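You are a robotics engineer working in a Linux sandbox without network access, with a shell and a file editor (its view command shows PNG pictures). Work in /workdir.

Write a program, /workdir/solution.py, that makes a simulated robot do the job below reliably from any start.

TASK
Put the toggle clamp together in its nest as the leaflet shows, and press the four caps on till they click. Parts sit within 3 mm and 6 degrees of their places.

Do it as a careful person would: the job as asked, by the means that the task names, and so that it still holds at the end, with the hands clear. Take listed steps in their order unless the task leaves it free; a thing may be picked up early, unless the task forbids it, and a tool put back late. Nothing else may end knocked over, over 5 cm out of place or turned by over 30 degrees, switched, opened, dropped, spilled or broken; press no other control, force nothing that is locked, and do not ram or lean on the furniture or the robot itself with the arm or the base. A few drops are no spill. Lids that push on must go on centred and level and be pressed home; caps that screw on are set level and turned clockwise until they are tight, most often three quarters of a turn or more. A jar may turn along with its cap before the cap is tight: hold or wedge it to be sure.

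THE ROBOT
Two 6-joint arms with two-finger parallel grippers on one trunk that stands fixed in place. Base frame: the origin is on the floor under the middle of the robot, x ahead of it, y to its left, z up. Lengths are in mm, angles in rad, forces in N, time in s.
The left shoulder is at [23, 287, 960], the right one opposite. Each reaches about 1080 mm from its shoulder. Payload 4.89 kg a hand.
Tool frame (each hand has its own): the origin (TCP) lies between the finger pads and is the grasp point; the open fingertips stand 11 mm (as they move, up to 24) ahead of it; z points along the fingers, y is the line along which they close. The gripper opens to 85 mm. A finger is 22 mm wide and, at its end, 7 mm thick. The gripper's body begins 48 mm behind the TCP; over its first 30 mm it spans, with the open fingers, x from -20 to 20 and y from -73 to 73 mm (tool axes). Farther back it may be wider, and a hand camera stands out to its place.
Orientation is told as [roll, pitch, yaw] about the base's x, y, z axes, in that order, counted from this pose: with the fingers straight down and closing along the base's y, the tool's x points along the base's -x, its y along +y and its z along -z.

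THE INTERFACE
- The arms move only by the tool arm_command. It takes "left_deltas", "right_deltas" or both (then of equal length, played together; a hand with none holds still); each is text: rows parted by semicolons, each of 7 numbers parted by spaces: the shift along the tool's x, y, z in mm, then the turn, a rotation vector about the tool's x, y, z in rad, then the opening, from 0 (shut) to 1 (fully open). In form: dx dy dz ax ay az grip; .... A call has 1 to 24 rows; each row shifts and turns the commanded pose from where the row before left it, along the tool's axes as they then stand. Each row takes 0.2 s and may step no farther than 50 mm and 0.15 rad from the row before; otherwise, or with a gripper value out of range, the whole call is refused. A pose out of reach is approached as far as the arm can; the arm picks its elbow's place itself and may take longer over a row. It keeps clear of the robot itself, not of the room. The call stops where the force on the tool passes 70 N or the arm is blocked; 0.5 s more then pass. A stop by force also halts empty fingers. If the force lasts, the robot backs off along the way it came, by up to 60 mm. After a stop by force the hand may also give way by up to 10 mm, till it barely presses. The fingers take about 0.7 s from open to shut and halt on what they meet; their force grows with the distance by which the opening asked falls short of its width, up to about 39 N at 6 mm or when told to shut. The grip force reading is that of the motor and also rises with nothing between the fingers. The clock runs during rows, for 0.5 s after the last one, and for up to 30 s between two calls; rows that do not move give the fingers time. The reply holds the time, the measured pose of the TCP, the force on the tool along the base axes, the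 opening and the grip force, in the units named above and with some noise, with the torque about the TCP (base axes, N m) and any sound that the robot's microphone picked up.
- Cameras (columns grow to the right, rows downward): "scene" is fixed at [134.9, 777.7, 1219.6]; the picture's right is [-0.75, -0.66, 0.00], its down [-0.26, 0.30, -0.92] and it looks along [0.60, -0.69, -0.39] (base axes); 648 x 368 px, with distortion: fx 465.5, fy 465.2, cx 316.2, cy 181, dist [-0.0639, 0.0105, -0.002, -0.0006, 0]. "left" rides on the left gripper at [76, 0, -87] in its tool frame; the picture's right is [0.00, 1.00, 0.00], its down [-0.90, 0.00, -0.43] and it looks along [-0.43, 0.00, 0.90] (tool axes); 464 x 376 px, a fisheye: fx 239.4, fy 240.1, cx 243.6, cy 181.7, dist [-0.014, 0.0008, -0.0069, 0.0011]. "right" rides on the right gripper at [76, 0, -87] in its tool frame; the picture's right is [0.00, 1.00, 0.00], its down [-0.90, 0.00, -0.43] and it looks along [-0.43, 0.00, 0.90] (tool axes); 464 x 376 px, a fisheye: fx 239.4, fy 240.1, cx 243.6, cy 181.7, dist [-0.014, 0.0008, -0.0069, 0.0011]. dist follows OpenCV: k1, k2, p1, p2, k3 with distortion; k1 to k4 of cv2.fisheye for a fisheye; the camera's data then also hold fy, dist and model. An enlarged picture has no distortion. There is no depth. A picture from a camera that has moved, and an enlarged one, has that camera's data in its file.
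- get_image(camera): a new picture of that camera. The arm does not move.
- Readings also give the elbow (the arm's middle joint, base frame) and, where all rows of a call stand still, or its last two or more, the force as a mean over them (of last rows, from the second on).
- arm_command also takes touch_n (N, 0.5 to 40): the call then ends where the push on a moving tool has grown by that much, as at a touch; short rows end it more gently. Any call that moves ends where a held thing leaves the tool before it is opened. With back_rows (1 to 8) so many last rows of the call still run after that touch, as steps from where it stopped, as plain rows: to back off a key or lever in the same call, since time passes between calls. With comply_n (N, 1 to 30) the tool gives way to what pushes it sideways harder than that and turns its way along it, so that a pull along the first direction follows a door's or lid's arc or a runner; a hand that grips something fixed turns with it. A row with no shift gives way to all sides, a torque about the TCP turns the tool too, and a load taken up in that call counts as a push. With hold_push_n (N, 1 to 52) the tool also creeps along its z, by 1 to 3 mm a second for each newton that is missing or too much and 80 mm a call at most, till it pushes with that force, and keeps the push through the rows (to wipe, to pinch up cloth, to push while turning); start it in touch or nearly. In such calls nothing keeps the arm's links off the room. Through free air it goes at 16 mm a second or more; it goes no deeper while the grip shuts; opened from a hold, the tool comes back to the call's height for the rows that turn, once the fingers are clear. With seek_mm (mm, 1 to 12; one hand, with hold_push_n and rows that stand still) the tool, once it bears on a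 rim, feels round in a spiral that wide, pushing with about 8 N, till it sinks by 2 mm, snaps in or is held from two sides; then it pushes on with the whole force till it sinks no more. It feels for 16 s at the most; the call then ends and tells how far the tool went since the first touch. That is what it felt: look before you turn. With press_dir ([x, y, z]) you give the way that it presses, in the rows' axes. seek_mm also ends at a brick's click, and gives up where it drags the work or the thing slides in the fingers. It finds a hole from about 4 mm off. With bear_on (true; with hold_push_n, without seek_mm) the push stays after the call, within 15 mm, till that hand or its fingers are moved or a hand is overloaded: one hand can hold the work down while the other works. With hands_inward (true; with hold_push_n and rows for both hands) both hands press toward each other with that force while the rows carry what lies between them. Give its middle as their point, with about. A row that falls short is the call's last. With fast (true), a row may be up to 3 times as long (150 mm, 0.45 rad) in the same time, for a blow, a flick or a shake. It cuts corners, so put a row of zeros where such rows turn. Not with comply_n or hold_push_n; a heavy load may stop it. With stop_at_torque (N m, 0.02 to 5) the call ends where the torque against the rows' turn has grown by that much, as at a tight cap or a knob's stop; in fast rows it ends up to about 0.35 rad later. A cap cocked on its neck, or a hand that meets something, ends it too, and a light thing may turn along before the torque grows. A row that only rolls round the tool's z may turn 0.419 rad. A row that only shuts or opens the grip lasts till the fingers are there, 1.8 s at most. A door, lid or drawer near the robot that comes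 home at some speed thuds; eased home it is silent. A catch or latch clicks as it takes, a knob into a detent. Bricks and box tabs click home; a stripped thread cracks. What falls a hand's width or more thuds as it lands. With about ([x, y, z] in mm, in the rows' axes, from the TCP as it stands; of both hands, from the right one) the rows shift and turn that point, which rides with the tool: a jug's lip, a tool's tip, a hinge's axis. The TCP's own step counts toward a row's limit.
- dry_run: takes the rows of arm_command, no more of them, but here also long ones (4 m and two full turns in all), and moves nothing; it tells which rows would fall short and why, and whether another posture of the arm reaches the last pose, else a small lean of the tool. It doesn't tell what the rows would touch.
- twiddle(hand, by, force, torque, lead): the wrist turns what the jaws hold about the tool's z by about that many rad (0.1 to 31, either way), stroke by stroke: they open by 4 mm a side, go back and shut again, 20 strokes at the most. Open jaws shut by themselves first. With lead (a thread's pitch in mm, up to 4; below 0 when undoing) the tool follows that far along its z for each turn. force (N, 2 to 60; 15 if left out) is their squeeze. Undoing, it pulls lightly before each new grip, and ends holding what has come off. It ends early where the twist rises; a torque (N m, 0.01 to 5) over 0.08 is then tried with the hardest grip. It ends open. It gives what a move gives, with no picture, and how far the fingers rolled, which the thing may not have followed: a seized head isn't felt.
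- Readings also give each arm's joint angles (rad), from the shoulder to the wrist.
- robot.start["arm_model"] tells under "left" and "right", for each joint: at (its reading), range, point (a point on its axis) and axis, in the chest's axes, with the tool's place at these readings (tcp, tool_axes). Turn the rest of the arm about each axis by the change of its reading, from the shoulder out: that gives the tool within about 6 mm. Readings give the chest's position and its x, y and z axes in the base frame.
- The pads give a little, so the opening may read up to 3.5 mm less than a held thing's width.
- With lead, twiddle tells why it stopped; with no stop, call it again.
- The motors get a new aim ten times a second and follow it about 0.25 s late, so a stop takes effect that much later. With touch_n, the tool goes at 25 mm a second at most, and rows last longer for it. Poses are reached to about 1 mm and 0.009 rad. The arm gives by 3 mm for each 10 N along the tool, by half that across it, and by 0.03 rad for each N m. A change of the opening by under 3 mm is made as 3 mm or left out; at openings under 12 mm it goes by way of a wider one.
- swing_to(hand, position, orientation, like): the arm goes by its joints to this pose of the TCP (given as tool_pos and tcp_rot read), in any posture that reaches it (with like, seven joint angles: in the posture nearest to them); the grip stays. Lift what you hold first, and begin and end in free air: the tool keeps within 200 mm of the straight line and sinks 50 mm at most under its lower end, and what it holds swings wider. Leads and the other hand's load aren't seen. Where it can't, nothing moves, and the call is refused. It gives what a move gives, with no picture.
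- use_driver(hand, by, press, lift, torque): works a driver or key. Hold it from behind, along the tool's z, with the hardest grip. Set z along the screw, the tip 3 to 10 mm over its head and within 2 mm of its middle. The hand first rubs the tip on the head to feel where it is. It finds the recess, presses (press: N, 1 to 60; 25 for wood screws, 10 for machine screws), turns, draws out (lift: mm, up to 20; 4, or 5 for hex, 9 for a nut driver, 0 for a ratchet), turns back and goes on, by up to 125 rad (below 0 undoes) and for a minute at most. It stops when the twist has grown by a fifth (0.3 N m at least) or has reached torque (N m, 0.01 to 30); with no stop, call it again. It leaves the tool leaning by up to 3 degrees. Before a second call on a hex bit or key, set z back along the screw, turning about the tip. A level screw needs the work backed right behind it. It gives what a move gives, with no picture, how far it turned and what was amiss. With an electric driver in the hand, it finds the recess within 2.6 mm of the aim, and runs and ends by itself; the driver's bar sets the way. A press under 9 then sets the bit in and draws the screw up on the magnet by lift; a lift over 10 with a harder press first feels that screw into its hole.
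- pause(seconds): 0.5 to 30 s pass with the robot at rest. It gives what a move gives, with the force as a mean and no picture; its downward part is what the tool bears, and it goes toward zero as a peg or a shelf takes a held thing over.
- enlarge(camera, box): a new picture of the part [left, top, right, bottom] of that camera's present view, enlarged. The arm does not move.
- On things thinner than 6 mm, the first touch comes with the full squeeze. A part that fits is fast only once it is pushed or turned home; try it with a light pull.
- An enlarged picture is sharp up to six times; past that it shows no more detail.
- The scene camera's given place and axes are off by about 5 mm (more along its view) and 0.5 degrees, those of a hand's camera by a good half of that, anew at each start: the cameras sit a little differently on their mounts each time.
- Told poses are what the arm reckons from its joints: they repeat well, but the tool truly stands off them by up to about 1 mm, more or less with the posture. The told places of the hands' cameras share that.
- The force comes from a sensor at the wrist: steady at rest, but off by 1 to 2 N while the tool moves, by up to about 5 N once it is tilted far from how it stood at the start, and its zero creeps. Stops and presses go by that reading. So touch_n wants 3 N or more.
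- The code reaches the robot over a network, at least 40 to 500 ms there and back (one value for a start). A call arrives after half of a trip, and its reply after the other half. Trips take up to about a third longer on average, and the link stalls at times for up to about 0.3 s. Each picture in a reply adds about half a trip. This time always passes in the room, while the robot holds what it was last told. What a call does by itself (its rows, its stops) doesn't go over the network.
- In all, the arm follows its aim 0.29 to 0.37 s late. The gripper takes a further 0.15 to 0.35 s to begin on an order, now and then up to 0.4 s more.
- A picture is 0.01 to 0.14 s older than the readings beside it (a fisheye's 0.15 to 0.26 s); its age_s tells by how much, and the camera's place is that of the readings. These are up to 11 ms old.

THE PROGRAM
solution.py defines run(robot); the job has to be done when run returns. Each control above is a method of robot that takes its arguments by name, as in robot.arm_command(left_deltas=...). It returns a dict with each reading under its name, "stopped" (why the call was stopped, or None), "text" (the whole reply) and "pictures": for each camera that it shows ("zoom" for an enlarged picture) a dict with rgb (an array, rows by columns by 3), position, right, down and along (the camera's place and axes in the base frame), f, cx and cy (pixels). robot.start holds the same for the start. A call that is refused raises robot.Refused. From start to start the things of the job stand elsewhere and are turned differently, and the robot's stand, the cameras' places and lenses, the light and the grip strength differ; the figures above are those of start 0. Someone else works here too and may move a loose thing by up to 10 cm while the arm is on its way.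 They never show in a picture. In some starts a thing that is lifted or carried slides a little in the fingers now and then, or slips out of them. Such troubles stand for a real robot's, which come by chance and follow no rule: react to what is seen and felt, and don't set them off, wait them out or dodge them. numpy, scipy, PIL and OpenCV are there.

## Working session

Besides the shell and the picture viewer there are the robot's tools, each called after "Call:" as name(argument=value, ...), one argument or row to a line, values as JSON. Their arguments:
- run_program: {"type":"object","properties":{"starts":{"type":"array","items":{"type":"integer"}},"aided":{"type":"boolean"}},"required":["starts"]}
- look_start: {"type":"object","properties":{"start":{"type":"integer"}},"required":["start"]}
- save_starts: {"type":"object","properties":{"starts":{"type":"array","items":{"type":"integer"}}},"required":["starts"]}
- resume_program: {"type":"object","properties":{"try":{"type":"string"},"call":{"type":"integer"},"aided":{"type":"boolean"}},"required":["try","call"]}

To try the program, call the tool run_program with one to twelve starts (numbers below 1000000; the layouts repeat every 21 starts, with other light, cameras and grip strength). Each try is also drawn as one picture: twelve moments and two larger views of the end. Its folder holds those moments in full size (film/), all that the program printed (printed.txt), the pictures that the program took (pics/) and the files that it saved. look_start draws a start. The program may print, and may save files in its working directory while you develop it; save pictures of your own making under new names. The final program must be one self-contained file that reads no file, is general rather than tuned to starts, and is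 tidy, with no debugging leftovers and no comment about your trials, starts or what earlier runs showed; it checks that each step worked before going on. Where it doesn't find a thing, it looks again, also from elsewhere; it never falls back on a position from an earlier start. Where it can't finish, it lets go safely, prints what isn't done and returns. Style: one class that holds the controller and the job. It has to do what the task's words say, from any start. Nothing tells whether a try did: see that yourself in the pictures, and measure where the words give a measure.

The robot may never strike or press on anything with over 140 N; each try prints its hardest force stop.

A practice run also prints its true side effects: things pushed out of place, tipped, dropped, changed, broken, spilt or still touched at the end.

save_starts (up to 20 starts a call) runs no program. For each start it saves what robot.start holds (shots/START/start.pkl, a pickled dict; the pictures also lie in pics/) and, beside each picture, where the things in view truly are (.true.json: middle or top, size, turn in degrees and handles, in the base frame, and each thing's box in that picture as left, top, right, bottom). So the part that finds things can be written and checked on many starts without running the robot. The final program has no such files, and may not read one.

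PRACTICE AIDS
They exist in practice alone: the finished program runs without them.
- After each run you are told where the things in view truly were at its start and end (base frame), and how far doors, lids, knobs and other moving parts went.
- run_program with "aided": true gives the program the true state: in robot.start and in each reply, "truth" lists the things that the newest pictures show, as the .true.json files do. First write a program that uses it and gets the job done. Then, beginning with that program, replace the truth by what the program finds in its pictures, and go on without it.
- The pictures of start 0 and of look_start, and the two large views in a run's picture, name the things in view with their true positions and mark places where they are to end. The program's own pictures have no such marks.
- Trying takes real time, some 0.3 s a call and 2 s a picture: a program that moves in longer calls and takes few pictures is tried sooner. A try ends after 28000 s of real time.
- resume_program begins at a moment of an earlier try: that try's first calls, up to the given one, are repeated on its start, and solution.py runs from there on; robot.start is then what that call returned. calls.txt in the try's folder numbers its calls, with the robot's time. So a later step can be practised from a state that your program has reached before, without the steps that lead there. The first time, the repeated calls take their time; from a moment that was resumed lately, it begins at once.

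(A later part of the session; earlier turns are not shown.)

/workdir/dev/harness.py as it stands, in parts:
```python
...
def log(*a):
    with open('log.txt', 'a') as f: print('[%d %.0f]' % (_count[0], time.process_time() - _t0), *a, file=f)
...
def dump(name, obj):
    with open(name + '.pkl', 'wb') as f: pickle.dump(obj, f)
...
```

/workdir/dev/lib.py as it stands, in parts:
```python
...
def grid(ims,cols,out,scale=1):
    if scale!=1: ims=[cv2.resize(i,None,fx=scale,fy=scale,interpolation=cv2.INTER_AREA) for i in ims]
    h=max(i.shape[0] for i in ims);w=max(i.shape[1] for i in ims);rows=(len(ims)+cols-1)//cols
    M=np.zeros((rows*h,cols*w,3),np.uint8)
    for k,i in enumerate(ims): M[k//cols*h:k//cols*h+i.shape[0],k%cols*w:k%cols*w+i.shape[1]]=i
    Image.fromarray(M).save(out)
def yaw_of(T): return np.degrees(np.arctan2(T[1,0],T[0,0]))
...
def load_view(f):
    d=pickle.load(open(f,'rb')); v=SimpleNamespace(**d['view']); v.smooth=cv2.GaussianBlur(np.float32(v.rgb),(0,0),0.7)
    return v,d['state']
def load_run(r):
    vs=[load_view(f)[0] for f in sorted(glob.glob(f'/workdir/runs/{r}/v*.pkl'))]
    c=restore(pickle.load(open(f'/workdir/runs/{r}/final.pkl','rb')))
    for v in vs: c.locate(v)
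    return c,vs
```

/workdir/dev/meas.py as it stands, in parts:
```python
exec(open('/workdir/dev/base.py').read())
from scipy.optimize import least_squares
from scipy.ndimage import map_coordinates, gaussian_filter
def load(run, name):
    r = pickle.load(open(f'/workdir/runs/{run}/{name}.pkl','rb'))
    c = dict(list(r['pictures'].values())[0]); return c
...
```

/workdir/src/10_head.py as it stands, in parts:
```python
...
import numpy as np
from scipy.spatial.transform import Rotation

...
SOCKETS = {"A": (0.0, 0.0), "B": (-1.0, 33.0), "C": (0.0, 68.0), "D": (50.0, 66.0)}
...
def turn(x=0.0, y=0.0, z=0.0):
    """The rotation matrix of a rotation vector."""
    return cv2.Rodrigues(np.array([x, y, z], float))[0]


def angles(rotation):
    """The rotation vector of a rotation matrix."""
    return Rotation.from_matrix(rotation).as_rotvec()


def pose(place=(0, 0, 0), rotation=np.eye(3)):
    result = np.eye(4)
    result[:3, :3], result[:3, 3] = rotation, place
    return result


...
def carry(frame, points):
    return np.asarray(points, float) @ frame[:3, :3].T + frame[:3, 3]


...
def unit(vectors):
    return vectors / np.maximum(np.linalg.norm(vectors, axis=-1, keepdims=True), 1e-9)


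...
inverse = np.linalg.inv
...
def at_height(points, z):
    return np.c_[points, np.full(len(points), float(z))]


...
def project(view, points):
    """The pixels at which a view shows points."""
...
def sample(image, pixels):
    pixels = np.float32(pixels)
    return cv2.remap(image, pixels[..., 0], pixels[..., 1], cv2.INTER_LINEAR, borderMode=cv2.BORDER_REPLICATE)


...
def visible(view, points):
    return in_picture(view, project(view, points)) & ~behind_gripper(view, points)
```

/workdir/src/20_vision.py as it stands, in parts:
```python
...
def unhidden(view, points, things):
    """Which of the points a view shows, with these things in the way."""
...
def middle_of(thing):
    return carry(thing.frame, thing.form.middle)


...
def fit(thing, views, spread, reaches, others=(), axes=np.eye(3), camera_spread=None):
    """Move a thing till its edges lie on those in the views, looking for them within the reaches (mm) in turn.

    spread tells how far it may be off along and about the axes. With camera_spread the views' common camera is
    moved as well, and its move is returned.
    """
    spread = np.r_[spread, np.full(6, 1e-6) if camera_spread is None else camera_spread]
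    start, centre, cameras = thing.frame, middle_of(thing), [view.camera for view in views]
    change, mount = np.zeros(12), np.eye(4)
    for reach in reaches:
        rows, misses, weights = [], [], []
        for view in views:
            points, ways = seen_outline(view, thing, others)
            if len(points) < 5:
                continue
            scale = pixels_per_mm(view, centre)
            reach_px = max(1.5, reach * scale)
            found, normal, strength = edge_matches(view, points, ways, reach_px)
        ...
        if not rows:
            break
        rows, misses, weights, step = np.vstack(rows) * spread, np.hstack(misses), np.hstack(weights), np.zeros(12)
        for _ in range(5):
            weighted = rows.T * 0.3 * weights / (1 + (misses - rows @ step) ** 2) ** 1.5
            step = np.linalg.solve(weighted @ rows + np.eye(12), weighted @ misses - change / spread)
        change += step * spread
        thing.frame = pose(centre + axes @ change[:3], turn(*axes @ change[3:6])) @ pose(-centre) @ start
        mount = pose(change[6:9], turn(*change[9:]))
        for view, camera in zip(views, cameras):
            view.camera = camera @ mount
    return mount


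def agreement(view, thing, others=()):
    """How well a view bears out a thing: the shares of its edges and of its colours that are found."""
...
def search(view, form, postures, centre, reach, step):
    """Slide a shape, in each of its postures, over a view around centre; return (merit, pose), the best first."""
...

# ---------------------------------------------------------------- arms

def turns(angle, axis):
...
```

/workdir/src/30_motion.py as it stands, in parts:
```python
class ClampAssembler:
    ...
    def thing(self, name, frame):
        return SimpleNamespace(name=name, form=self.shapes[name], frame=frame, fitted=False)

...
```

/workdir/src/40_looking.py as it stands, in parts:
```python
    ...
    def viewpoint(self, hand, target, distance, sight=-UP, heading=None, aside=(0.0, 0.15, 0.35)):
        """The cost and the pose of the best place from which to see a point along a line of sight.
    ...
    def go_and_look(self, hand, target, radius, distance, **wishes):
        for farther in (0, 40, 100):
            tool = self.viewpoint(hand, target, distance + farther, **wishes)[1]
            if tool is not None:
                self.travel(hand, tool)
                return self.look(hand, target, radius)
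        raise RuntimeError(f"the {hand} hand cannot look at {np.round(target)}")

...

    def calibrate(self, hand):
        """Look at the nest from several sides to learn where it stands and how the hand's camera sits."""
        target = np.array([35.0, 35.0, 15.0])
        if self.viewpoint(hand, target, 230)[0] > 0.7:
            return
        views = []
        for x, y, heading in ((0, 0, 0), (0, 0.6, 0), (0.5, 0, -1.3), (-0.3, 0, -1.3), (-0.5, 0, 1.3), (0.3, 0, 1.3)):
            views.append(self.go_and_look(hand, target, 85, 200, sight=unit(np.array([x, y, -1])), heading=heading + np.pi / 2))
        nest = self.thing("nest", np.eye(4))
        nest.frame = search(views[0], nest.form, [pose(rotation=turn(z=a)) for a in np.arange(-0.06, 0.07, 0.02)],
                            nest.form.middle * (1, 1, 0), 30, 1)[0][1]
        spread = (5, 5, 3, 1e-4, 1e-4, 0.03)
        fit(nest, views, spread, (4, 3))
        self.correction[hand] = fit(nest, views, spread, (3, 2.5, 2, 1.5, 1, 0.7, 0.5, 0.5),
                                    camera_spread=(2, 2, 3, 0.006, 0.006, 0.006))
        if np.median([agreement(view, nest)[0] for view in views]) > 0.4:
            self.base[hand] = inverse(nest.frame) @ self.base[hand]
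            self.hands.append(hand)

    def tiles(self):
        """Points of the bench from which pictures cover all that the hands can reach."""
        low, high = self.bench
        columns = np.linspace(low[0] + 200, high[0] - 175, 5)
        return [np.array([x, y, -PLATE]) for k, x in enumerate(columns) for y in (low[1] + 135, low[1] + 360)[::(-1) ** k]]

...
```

View /tmp/m.png

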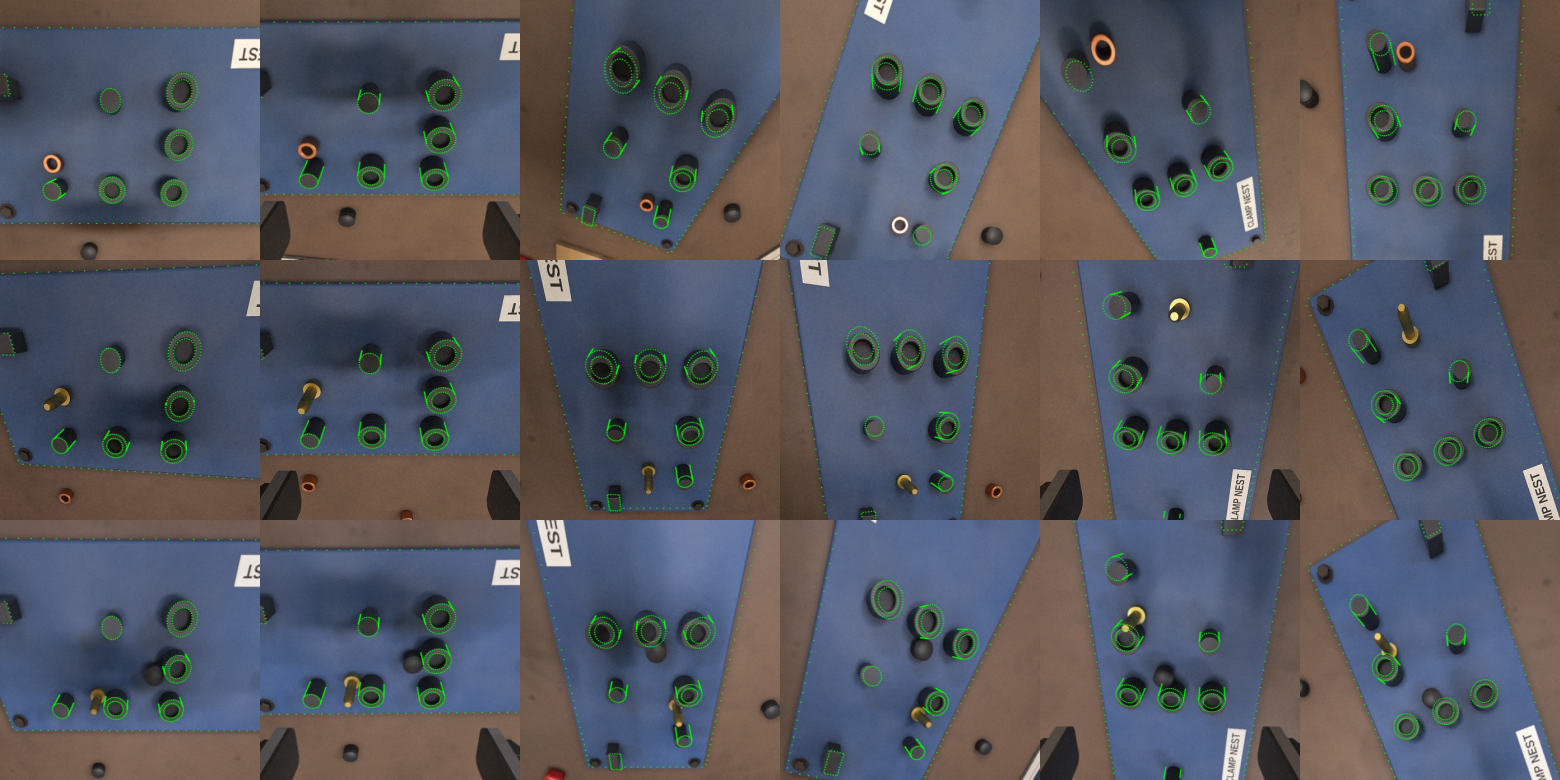

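```bash
cd /workdir && python - <<'E'
s=open('/workdir/src/40_looking.py').read()
i=s.index('    def calibrate'); j=s.index('    def tiles')
s=s[:i]+'''    def calibrate(self, hand):
        """Look at the nest from several sides to learn where it stands and how the hand's camera sits."""
        target = np.array([35.0, 35.0, 15.0])
        if self.viewpoint(hand, target, 230)[0] > 0.7:
            return
        sides = ((0, 0, 1.6), (0, 0.7, 1.6), (0.6, 0, 0.2), (-0.4, 0, 0.2), (-0.6, 0, 2.9), (0.4, 0, 2.9))
        for distance in (200, 240):
            views = [self.go_and_look(hand, target, 85, distance, sight=unit(np.array([x, y, -1])), heading=heading)
                     for x, y, heading in sides]
            nest = self.thing("nest", np.eye(4))
            correction = fit_camera(nest, views)
            if sorted(agreement(view, nest)[0] for view in views)[1] > 0.65:
                self.base[hand], self.correction[hand] = inverse(nest.frame) @ self.base[hand], correction
                self.hands.append(hand)
                return

'''+s[j:]
open('/workdir/src/40_looking.py','w').write(s)
s=open('/workdir/src/20_vision.py').read()
s=s.replace('''# ---------------------------------------------------------------- arms
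''','''def fit_camera(nest, views):
    """Fit the nest to views of one hand camera along with that camera's seat, which is returned as a correction."""
    marks = at_height(np.array([*SOCKETS.values(), (97, 66), (49, 5)]), 20)
    cameras, sightings, yaws = [view.camera for view in views], [], np.arange(-0.06, 0.07, 0.02)
    for view in views:
        nest.frame = search(view, nest.form, [pose(rotation=turn(z=a)) for a in yaws], nest.form.middle * (1, 1, 0), 30, 1)[0][1]
        fit(nest, [view], (2, 2, 5, 0.004, 0.004, 0.02), (2.5, 2, 1.5, 1, 0.7))
        sightings.append(project(view, carry(nest.frame, marks)))
        yaws = angles(nest.frame[:3, :3])[2:]

    def misses(x):
        nest.frame = pose(x[:3], turn(z=x[3] / 400))
        for view, camera in zip(views, cameras):
            view.camera = camera @ pose(x[4:7], turn(*x[7:] / 400))
        return np.r_[np.ravel([project(view, carry(nest.frame, marks)) for view in views]) - np.ravel(sightings), 0.2 * x[4:]]
    misses(least_squares(misses, np.zeros(10), loss="soft_l1").x)
    fit(nest, views, (3, 3, 3, 1e-4, 1e-4, 0.02), (1.2, 1, 0.7, 0.5, 0.5), camera_spread=(2, 2, 3, 0.005, 0.005, 0.005))
    return inverse(cameras[0]) @ views[0].camera


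# ---------------------------------------------------------------- arms
''')
s=s.replace('''    spread tells how far it may be off along and about the axes. With camera_spread the views' common camera is
    moved as well, and its move is returned.
''','''    spread tells how far it may be off along and about the axes. With camera_spread the views' common camera is
    moved as well.
''')
s=s.replace("    change, mount = np.zeros(12), np.eye(4)\n","    change = np.zeros(12)\n")
s=s.replace('''        mount = pose(change[6:9], turn(*change[9:]))
        for view, camera in zip(views, cameras):
            view.camera = camera @ mount
    return mount
''','''        if camera_spread is not None:
            for view, camera in zip(views, cameras):
                view.camera = camera @ pose(change[6:9], turn(*change[9:]))
''')
open('/workdir/src/20_vision.py','w').write(s)
s=open('/workdir/src/10_head.py').read()
s=s.replace("from scipy.spatial","from scipy.optimize import least_squares\nfrom scipy.spatial")
open('/workdir/src/10_head.py','w').write(s)
E
cat > /tmp/t2.py <<'E'
exec(open('/workdir/dev/lib.py').read())
for r in sorted(glob.glob('runs/00[78]*')):
    c,vs=load_run(r[5:]); st=pickle.load(open(r+'/final.pkl','rb'))
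    for k,h in enumerate(c.hands):
        V=[load_view(f) for f in sorted(glob.glob(r+'/v*.pkl'))[6*k:6*k+6]]
        base=V[0][1]['base'][h]; V=[v for v,_ in V]
        n=c.thing('nest',np.eye(4)); t=time.time(); cor=fit_camera(n,V); t=time.time()-t
        out=[]
        for v in V:
            m=c.thing('nest',n.frame); fit(m,[v],(2,2,3,1e-4,1e-4,.01),(1.5,1,.6,.5)); out.append(middle_of(m)-middle_of(n))
        N=inverse(base)@n.frame
        st['base'][h]=inverse(N); st['correction'][h]=cor
        print(r[9:],h,N[:3,3],round(yaw_of(N),2),'cor',cor[:3,3],'rms',np.std(out,0),'agree',np.round(np.min([agreement(v,n)[0] for v in V]),2),round(t,1))
    pickle.dump(st,open(r+'/final.pkl','wb'))
E
python /tmp/t2.py
```

```text
start1 right [787.25  21.33 747.14] -89.62 cor [0.68 3.23 0.83] rms [0.11 0.12 0.31] agree 0.91 3.1
start1 left [787.62  21.52 749.16] -89.82 cor [-1.24  0.2  -2.54] rms [0.14 0.2  0.36] agree 0.88 2.8
start14 right [788.7  -80.02 747.88] -89.87 cor [2.22 2.84 2.04] rms [0.07 0.13 0.08] agree 0.87 2.7
start14 left [787.71 -79.73 748.17] -89.93 cor [-0.77  1.4  -1.74] rms [0.17 0.15 0.07] agree 0.9 2.9
start5 right [ 606.26 -506.82  747.01] -134.71 cor [-0.39 -0.71  0.63] rms [0.17 0.12 0.16] agree 0.88 2.8
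start0 right [788.3   20.23 747.39] -90.05 cor [0.53 0.07 1.13] rms [0.32 0.09 0.27] agree 0.58 3.0
start0 left [787.56  20.2  748.54] -89.63 cor [-2.15  1.45 -0.72] rms [0.11 0.1  0.38] agree 0.91 2.8
start10 right [788.04 -29.71 748.25] -89.91 cor [1.01 0.29 0.22] rms [0.18 0.28 0.35] agree 0.68 2.9
start10 left [787.27 -30.52 748.72] -89.83 cor [-1.76  3.18 -8.34] rms [0.26 0.12 0.42] agree 0.89 2.9
start12 right [838.21 -80.09 748.09] -89.87 cor [-3.19 -1.26 -0.31] rms [0.14 0.18 0.21] agree 0.92 2.9
start12 left [837.53 -79.92 747.52] -89.91 cor [-2.69 -1.08 -3.23] rms [0.09 0.07 0.17] agree 0.95 2.9
start15 right [787.28  20.48 746.87] -90.08 cor [-0.71  3.08  0.63] rms [0.07 0.19 0.23] agree 0.85 2.8
start15 left [788.31  21.6  748.02] -89.95 cor [1.21 0.11 1.59] rms [0.15 0.19 0.27] agree 0.84 2.8
start16 right [787.44 -30.3  748.38] -89.86 cor [ 1.51 -2.46  0.67] rms [0.07 0.18 0.4 ] agree 0.91 2.9
start16 left [787.46 -29.71 748.41] -89.83 cor [-0.55  0.43  1.65] rms [0.19 0.2  0.48] agree 0.86 2.7
start17 right [ 678.04 -506.91  747.05] -134.88 cor [-0.79  2.33 -5.25] rms [0.08 0.15 0.09] agree 0.89 3.0
start18 right [788.87  19.6  747.51] -89.88 cor [-0.52  2.87 -2.61] rms [0.07 0.18 0.18] agree 0.93 3.0
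start18 left [788.74  20.48 747.87] -90.5 cor [-1.39  0.33 -1.93] rms [0.21 0.11 0.35] agree 0.9 3.0
start19 right [788.76  19.68 748.29] -90.1 cor [-2.63  0.02 -0.87] rms [0.15 0.19 0.33] agree 0.91 3.0
start19 left [788.21  20.22 747.87] -90.18 cor [-1.56  1.15  1.5 ] rms [0.18 0.1  0.25] agree 0.92 2.8
start2 right [788.11  20.5  747.84] -90.04 cor [-0.71  0.76 -1.15] rms [0.15 0.26 0.34] agree 0.91 3.0
start2 left [788.11  20.24 748.53] -89.86 cor [3.16 3.05 0.23] rms [0.15 0.21 0.42] agree 0.85 2.8
start4 right [838.39  20.01 747.42] -90.02 cor [0.92 0.57 1.74] rms [0.14 0.21 0.13] agree 0.95 3.1
start4 left [838.41  20.13 748.35] -90.32 cor [-1.51 -2.75 -3.71] rms [0.16 0.12 0.37] agree 0.97 3.1
start6 right [788.53 -78.97 746.94] -90.02 cor [ 0.6  -4.1  -3.16] rms [0.18 0.19 0.28] agree 0.84 3.0
start6 left [787.53 -79.87 748.19] -89.81 cor [-3.11 -0.12 -3.57] rms [0.2  0.11 0.32] agree 0.95 3.0
start9 right [837.79  19.47 746.25] -89.99 cor [-0.19 -0.28  5.26] rms [0.13 0.15 0.19] agree 0.91 2.9
start9 left [837.93  20.26 747.65] -90.1 cor [  1.13   0.17 -10.58] rms [0.12 0.06 0.09] agree 0.92 2.7
```

```bash
cd /workdir && cat >> dev/lib.py <<'E'
NAMES={'pivot pin':'pin','push cap':'cap','bronze bush':'bush','clamp arm':'arm','clamp handle':'handle','clamp spindle':'spindle','toggle link':'link','lower base cheek':'lower cheek','upper base cheek':'upper cheek'}
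def truth(s,c):
    seen={}
    for cam in ('scene','left','right'):
        for t in json.load(open(f'/workdir/shots/{s}/pics/000_{cam}.true.json'))['things']:
            if t['name'] in NAMES: seen[(t['name'],tuple(t['centre']))]=SimpleNamespace(name=NAMES[t['name']],centre=carry(c.base['right'],t['centre']),tilt=t['tilt'],yaw=t['yaw'])
    return list(seen.values())
E
cat > /tmp/t2.py <<'E'
exec(open('/workdir/dev/lib.py').read())
from collections import defaultdict
data=defaultdict(list)
def feats(v,P):
    col=sample(v.smooth,project(v,P)[None])[0]; r,g,b=(np.log(col+4)-v.bench_colour).T
    return np.c_[r-g,b-g,(r+g+b)/3]
for r in sorted(glob.glob('runs/00[78]*')):
    c,vs=load_run(r[5:]); s=int(r.split('start')[1]); T=truth(s,c)
    print(s,[np.exp(v.bench_colour).round().astype(int).tolist() for v in vs[-10::3]])
    for v in vs[-10:]:
        for t in T:
            if t.name in('pin','cap','bush') and not t.tilt and visible(v,t.centre[None]+[[15,15,0],[-15,-15,0],[15,-15,0],[-15,15,0]]).all():
                th=c.thing(t.name,pose(t.centre-c.shapes[t.name].middle)); th.frame[2,3]=0 if th.frame[2,3]>-4 else -8
                th.frame=search(v,th.form,[th.frame],middle_of(th),5,.5)[0][1]
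                fit(th,[v],(1,1,.3,1e-3,1e-3,1e-3),(1,.7))
                P=carry(th.frame,th.form.skin[::7]); P=P[unhidden(v,P,[th])]
                data[t.name+('/0' if th.frame[2,3]>-4 else '/T')].append(feats(v,P))
        P=at_height(np.mgrid[-135:150:5,-10:90:5].reshape(2,-1).T,0); P=P[unhidden(v,P,[c.nest])]
        if len(P)>50: data['blue'].append(feats(v,P))
        P=np.vstack([x.skin[::9] for x in c.nest.form.solids[1:9]]); P=P[unhidden(v,P,[c.nest])]
        if len(P)>50: data['post'].append(feats(v,P))
        P=at_height(np.mgrid[-560:580:4,-200:-60:4].reshape(2,-1).T,-8); P=P[visible(v,P)]
        if len(P)>50: data['table'].append(feats(v,P))
for k,d in data.items():
    m=np.array([np.median(x,0) for x in d]); a=np.vstack(d)
    print(k,len(d),'medians 2/50/98:',np.percentile(m,[2,50,98],axis=0).T.round(2).tolist(),' pixels 10/90',np.percentile(a,[10,90],axis=0).T.round(2).tolist())
pickle.dump(dict(data),open('/tmp/cols.pkl','wb'))
E
python /tmp/t2.py 2>&1 | sed 's/0000000[0-9]*//g; s/9999999[0-9]*/9/g'
```

```text
1 [[169, 128, 106], [161, 123, 102], [139, 113, 95], [125, 97, 79]]
14 [[139, 115, 96], [155, 130, 109], [126, 100, 82], [123, 96, 76]]
5 [[132, 100, 79], [143, 109, 87], [133, 102, 82], [117, 87, 67]]
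0 [[164, 128, 99], [163, 129, 101], [165, 130, 102], [177, 138, 107]]
10 [[135, 104, 86], [136, 106, 89], [136, 104, 86], [124, 93, 75]]
12 [[136, 106, 85], [119, 94, 75], [124, 99, 81], [116, 90, 72]]
15 [[141, 112, 89], [143, 115, 92], [156, 130, 109], [149, 117, 93]]
16 [[160, 133, 113], [134, 112, 95], [124, 96, 80], [123, 94, 75]]
17 [[143, 115, 99], [164, 135, 117], [144, 120, 104], [134, 106, 90]]
18 [[161, 133, 108], [180, 149, 123], [180, 153, 125], [155, 128, 105]]
19 [[121, 97, 80], [151, 123, 102], [137, 110, 88], [128, 98, 77]]
2 [[110, 88, 70], [124, 101, 81], [122, 99, 80], [101, 80, 62]]
4 [[143, 108, 84], [147, 111, 88], [121, 97, 78], [115, 90, 72]]
6 [[136, 107, 90], [119, 96, 81], [120, 97, 82], [102, 80, 65]]
9 [[131, 106, 93], [135, 111, 98], [106, 89, 77], [101, 82, 69]]
table 125 medians 2/50/98: [[-0.01, -0.0, 0.1], [-0.04, -0.0, 0.02], [-0.26, -0.02, 0.01]]  pixels 10/90 [[-0.03, 0.02], [-0.03, 0.03], [-0.15, 0.08]]
blue 90 medians 2/50/98: [[-0.4, -0.35, -0.32], [0.37, 0.41, 0.45], [-0.12, 0.08, 0.2]]  pixels 10/90 [[-0.4, -0.31], [0.37, 0.45], [-0.18, 0.19]]
post 90 medians 2/50/98: [[-0.32, -0.28, -0.23], [0.28, 0.35, 0.4], [-0.84, -0.56, -0.15]]  pixels 10/90 [[-0.35, -0.18], [0.17, 0.42], [-1.07, -0.07]]
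pin/T 67 medians 2/50/98: [[-0.13, -0.02, 0.06], [-0.5, -0.42, -0.05], [-0.37, -0.12, 0.34]]  pixels 10/90 [[-0.14, 0.11], [-0.69, -0.08], [-0.56, 0.41]]
pin/0 22 medians 2/50/98: [[-0.2, -0.11, 0.07], [-0.49, -0.22, 0.01], [-0.47, -0.13, 0.1]]  pixels 10/90 [[-0.23, 0.09], [-0.63, 0.13], [-0.52, 0.37]]
bush/T 17 medians 2/50/98: [[-0.02, 0.17, 0.27], [-0.26, -0.21, 0.03], [-0.44, -0.26, 0.12]]  pixels 10/90 [[-0.05, 0.37], [-0.37, 0.04], [-0.87, 0.34]]
bush/0 24 medians 2/50/98: [[-0.08, -0.03, 0.18], [-0.22, 0.03, 0.16], [-0.66, -0.26, -0.01]]  pixels 10/90 [[-0.16, 0.24], [-0.21, 0.3], [-0.93, 0.36]]
cap/T 61 medians 2/50/98: [[-0.1, -0.07, -0.04], [0.05, 0.06, 0.09], [-0.71, -0.54, -0.33]]  pixels 10/90 [[-0.16, -0.02], [0.02, 0.14], [-0.9, -0.24]]
cap/0 12 medians 2/50/98: [[-0.26, -0.22, -0.01], [-0.07, 0.26, 0.32], [-0.77, -0.5, -0.39]]  pixels 10/90 [[-0.29, -0.01], [-0.08, 0.35], [-0.94, -0.2]]
```

```bash
cd /workdir && cat > /tmp/t3.py <<'E'
exec(open('/workdir/dev/lib.py').read())
c,vs=load_run('007_start1')
v=vs[-6]; print(v.rgb.dtype, np.exp(v.bench_colour))
for p in ((-50,20,0),(80,-20,0),(-50,-80,-8),(49.2,5,20.4),(51,-88,5)):
    u=project(v,np.array(p,float)); print(p,u.round(),v.rgb[int(u[1]),int(u[0])])
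ims=[]
for v in (vs[-6],vs[-4],vs[-9],vs[-1]):
    r,g,b=np.moveaxis(np.log(v.smooth+4)-v.bench_colour,-1,0)
    ims+=[v.rgb]+[cv2.applyColorMap(np.uint8(np.clip(128+k*x,0,255)),cv2.COLORMAP_TURBO)[...,::-1] for x,k in((r-g,256),(b-g,256),((r+g+b)/3,128))]
grid(ims,4,'/tmp/m.png',.7)
E
python /tmp/t3.py
```

```text
uint8 [151.16 116.02  96.01]
(-50, 20, 0) [ 89. 374.] [122 134 172]
(80, -20, 0) [129. 192.] [122 133 167]
(-50, -80, -8) [217. 372.] [151 119 101]
(49.2, 5, 20.4) [ 89. 236.] [130 120 118]
(51, -88, 5) [226. 235.] [104  93  90]
```

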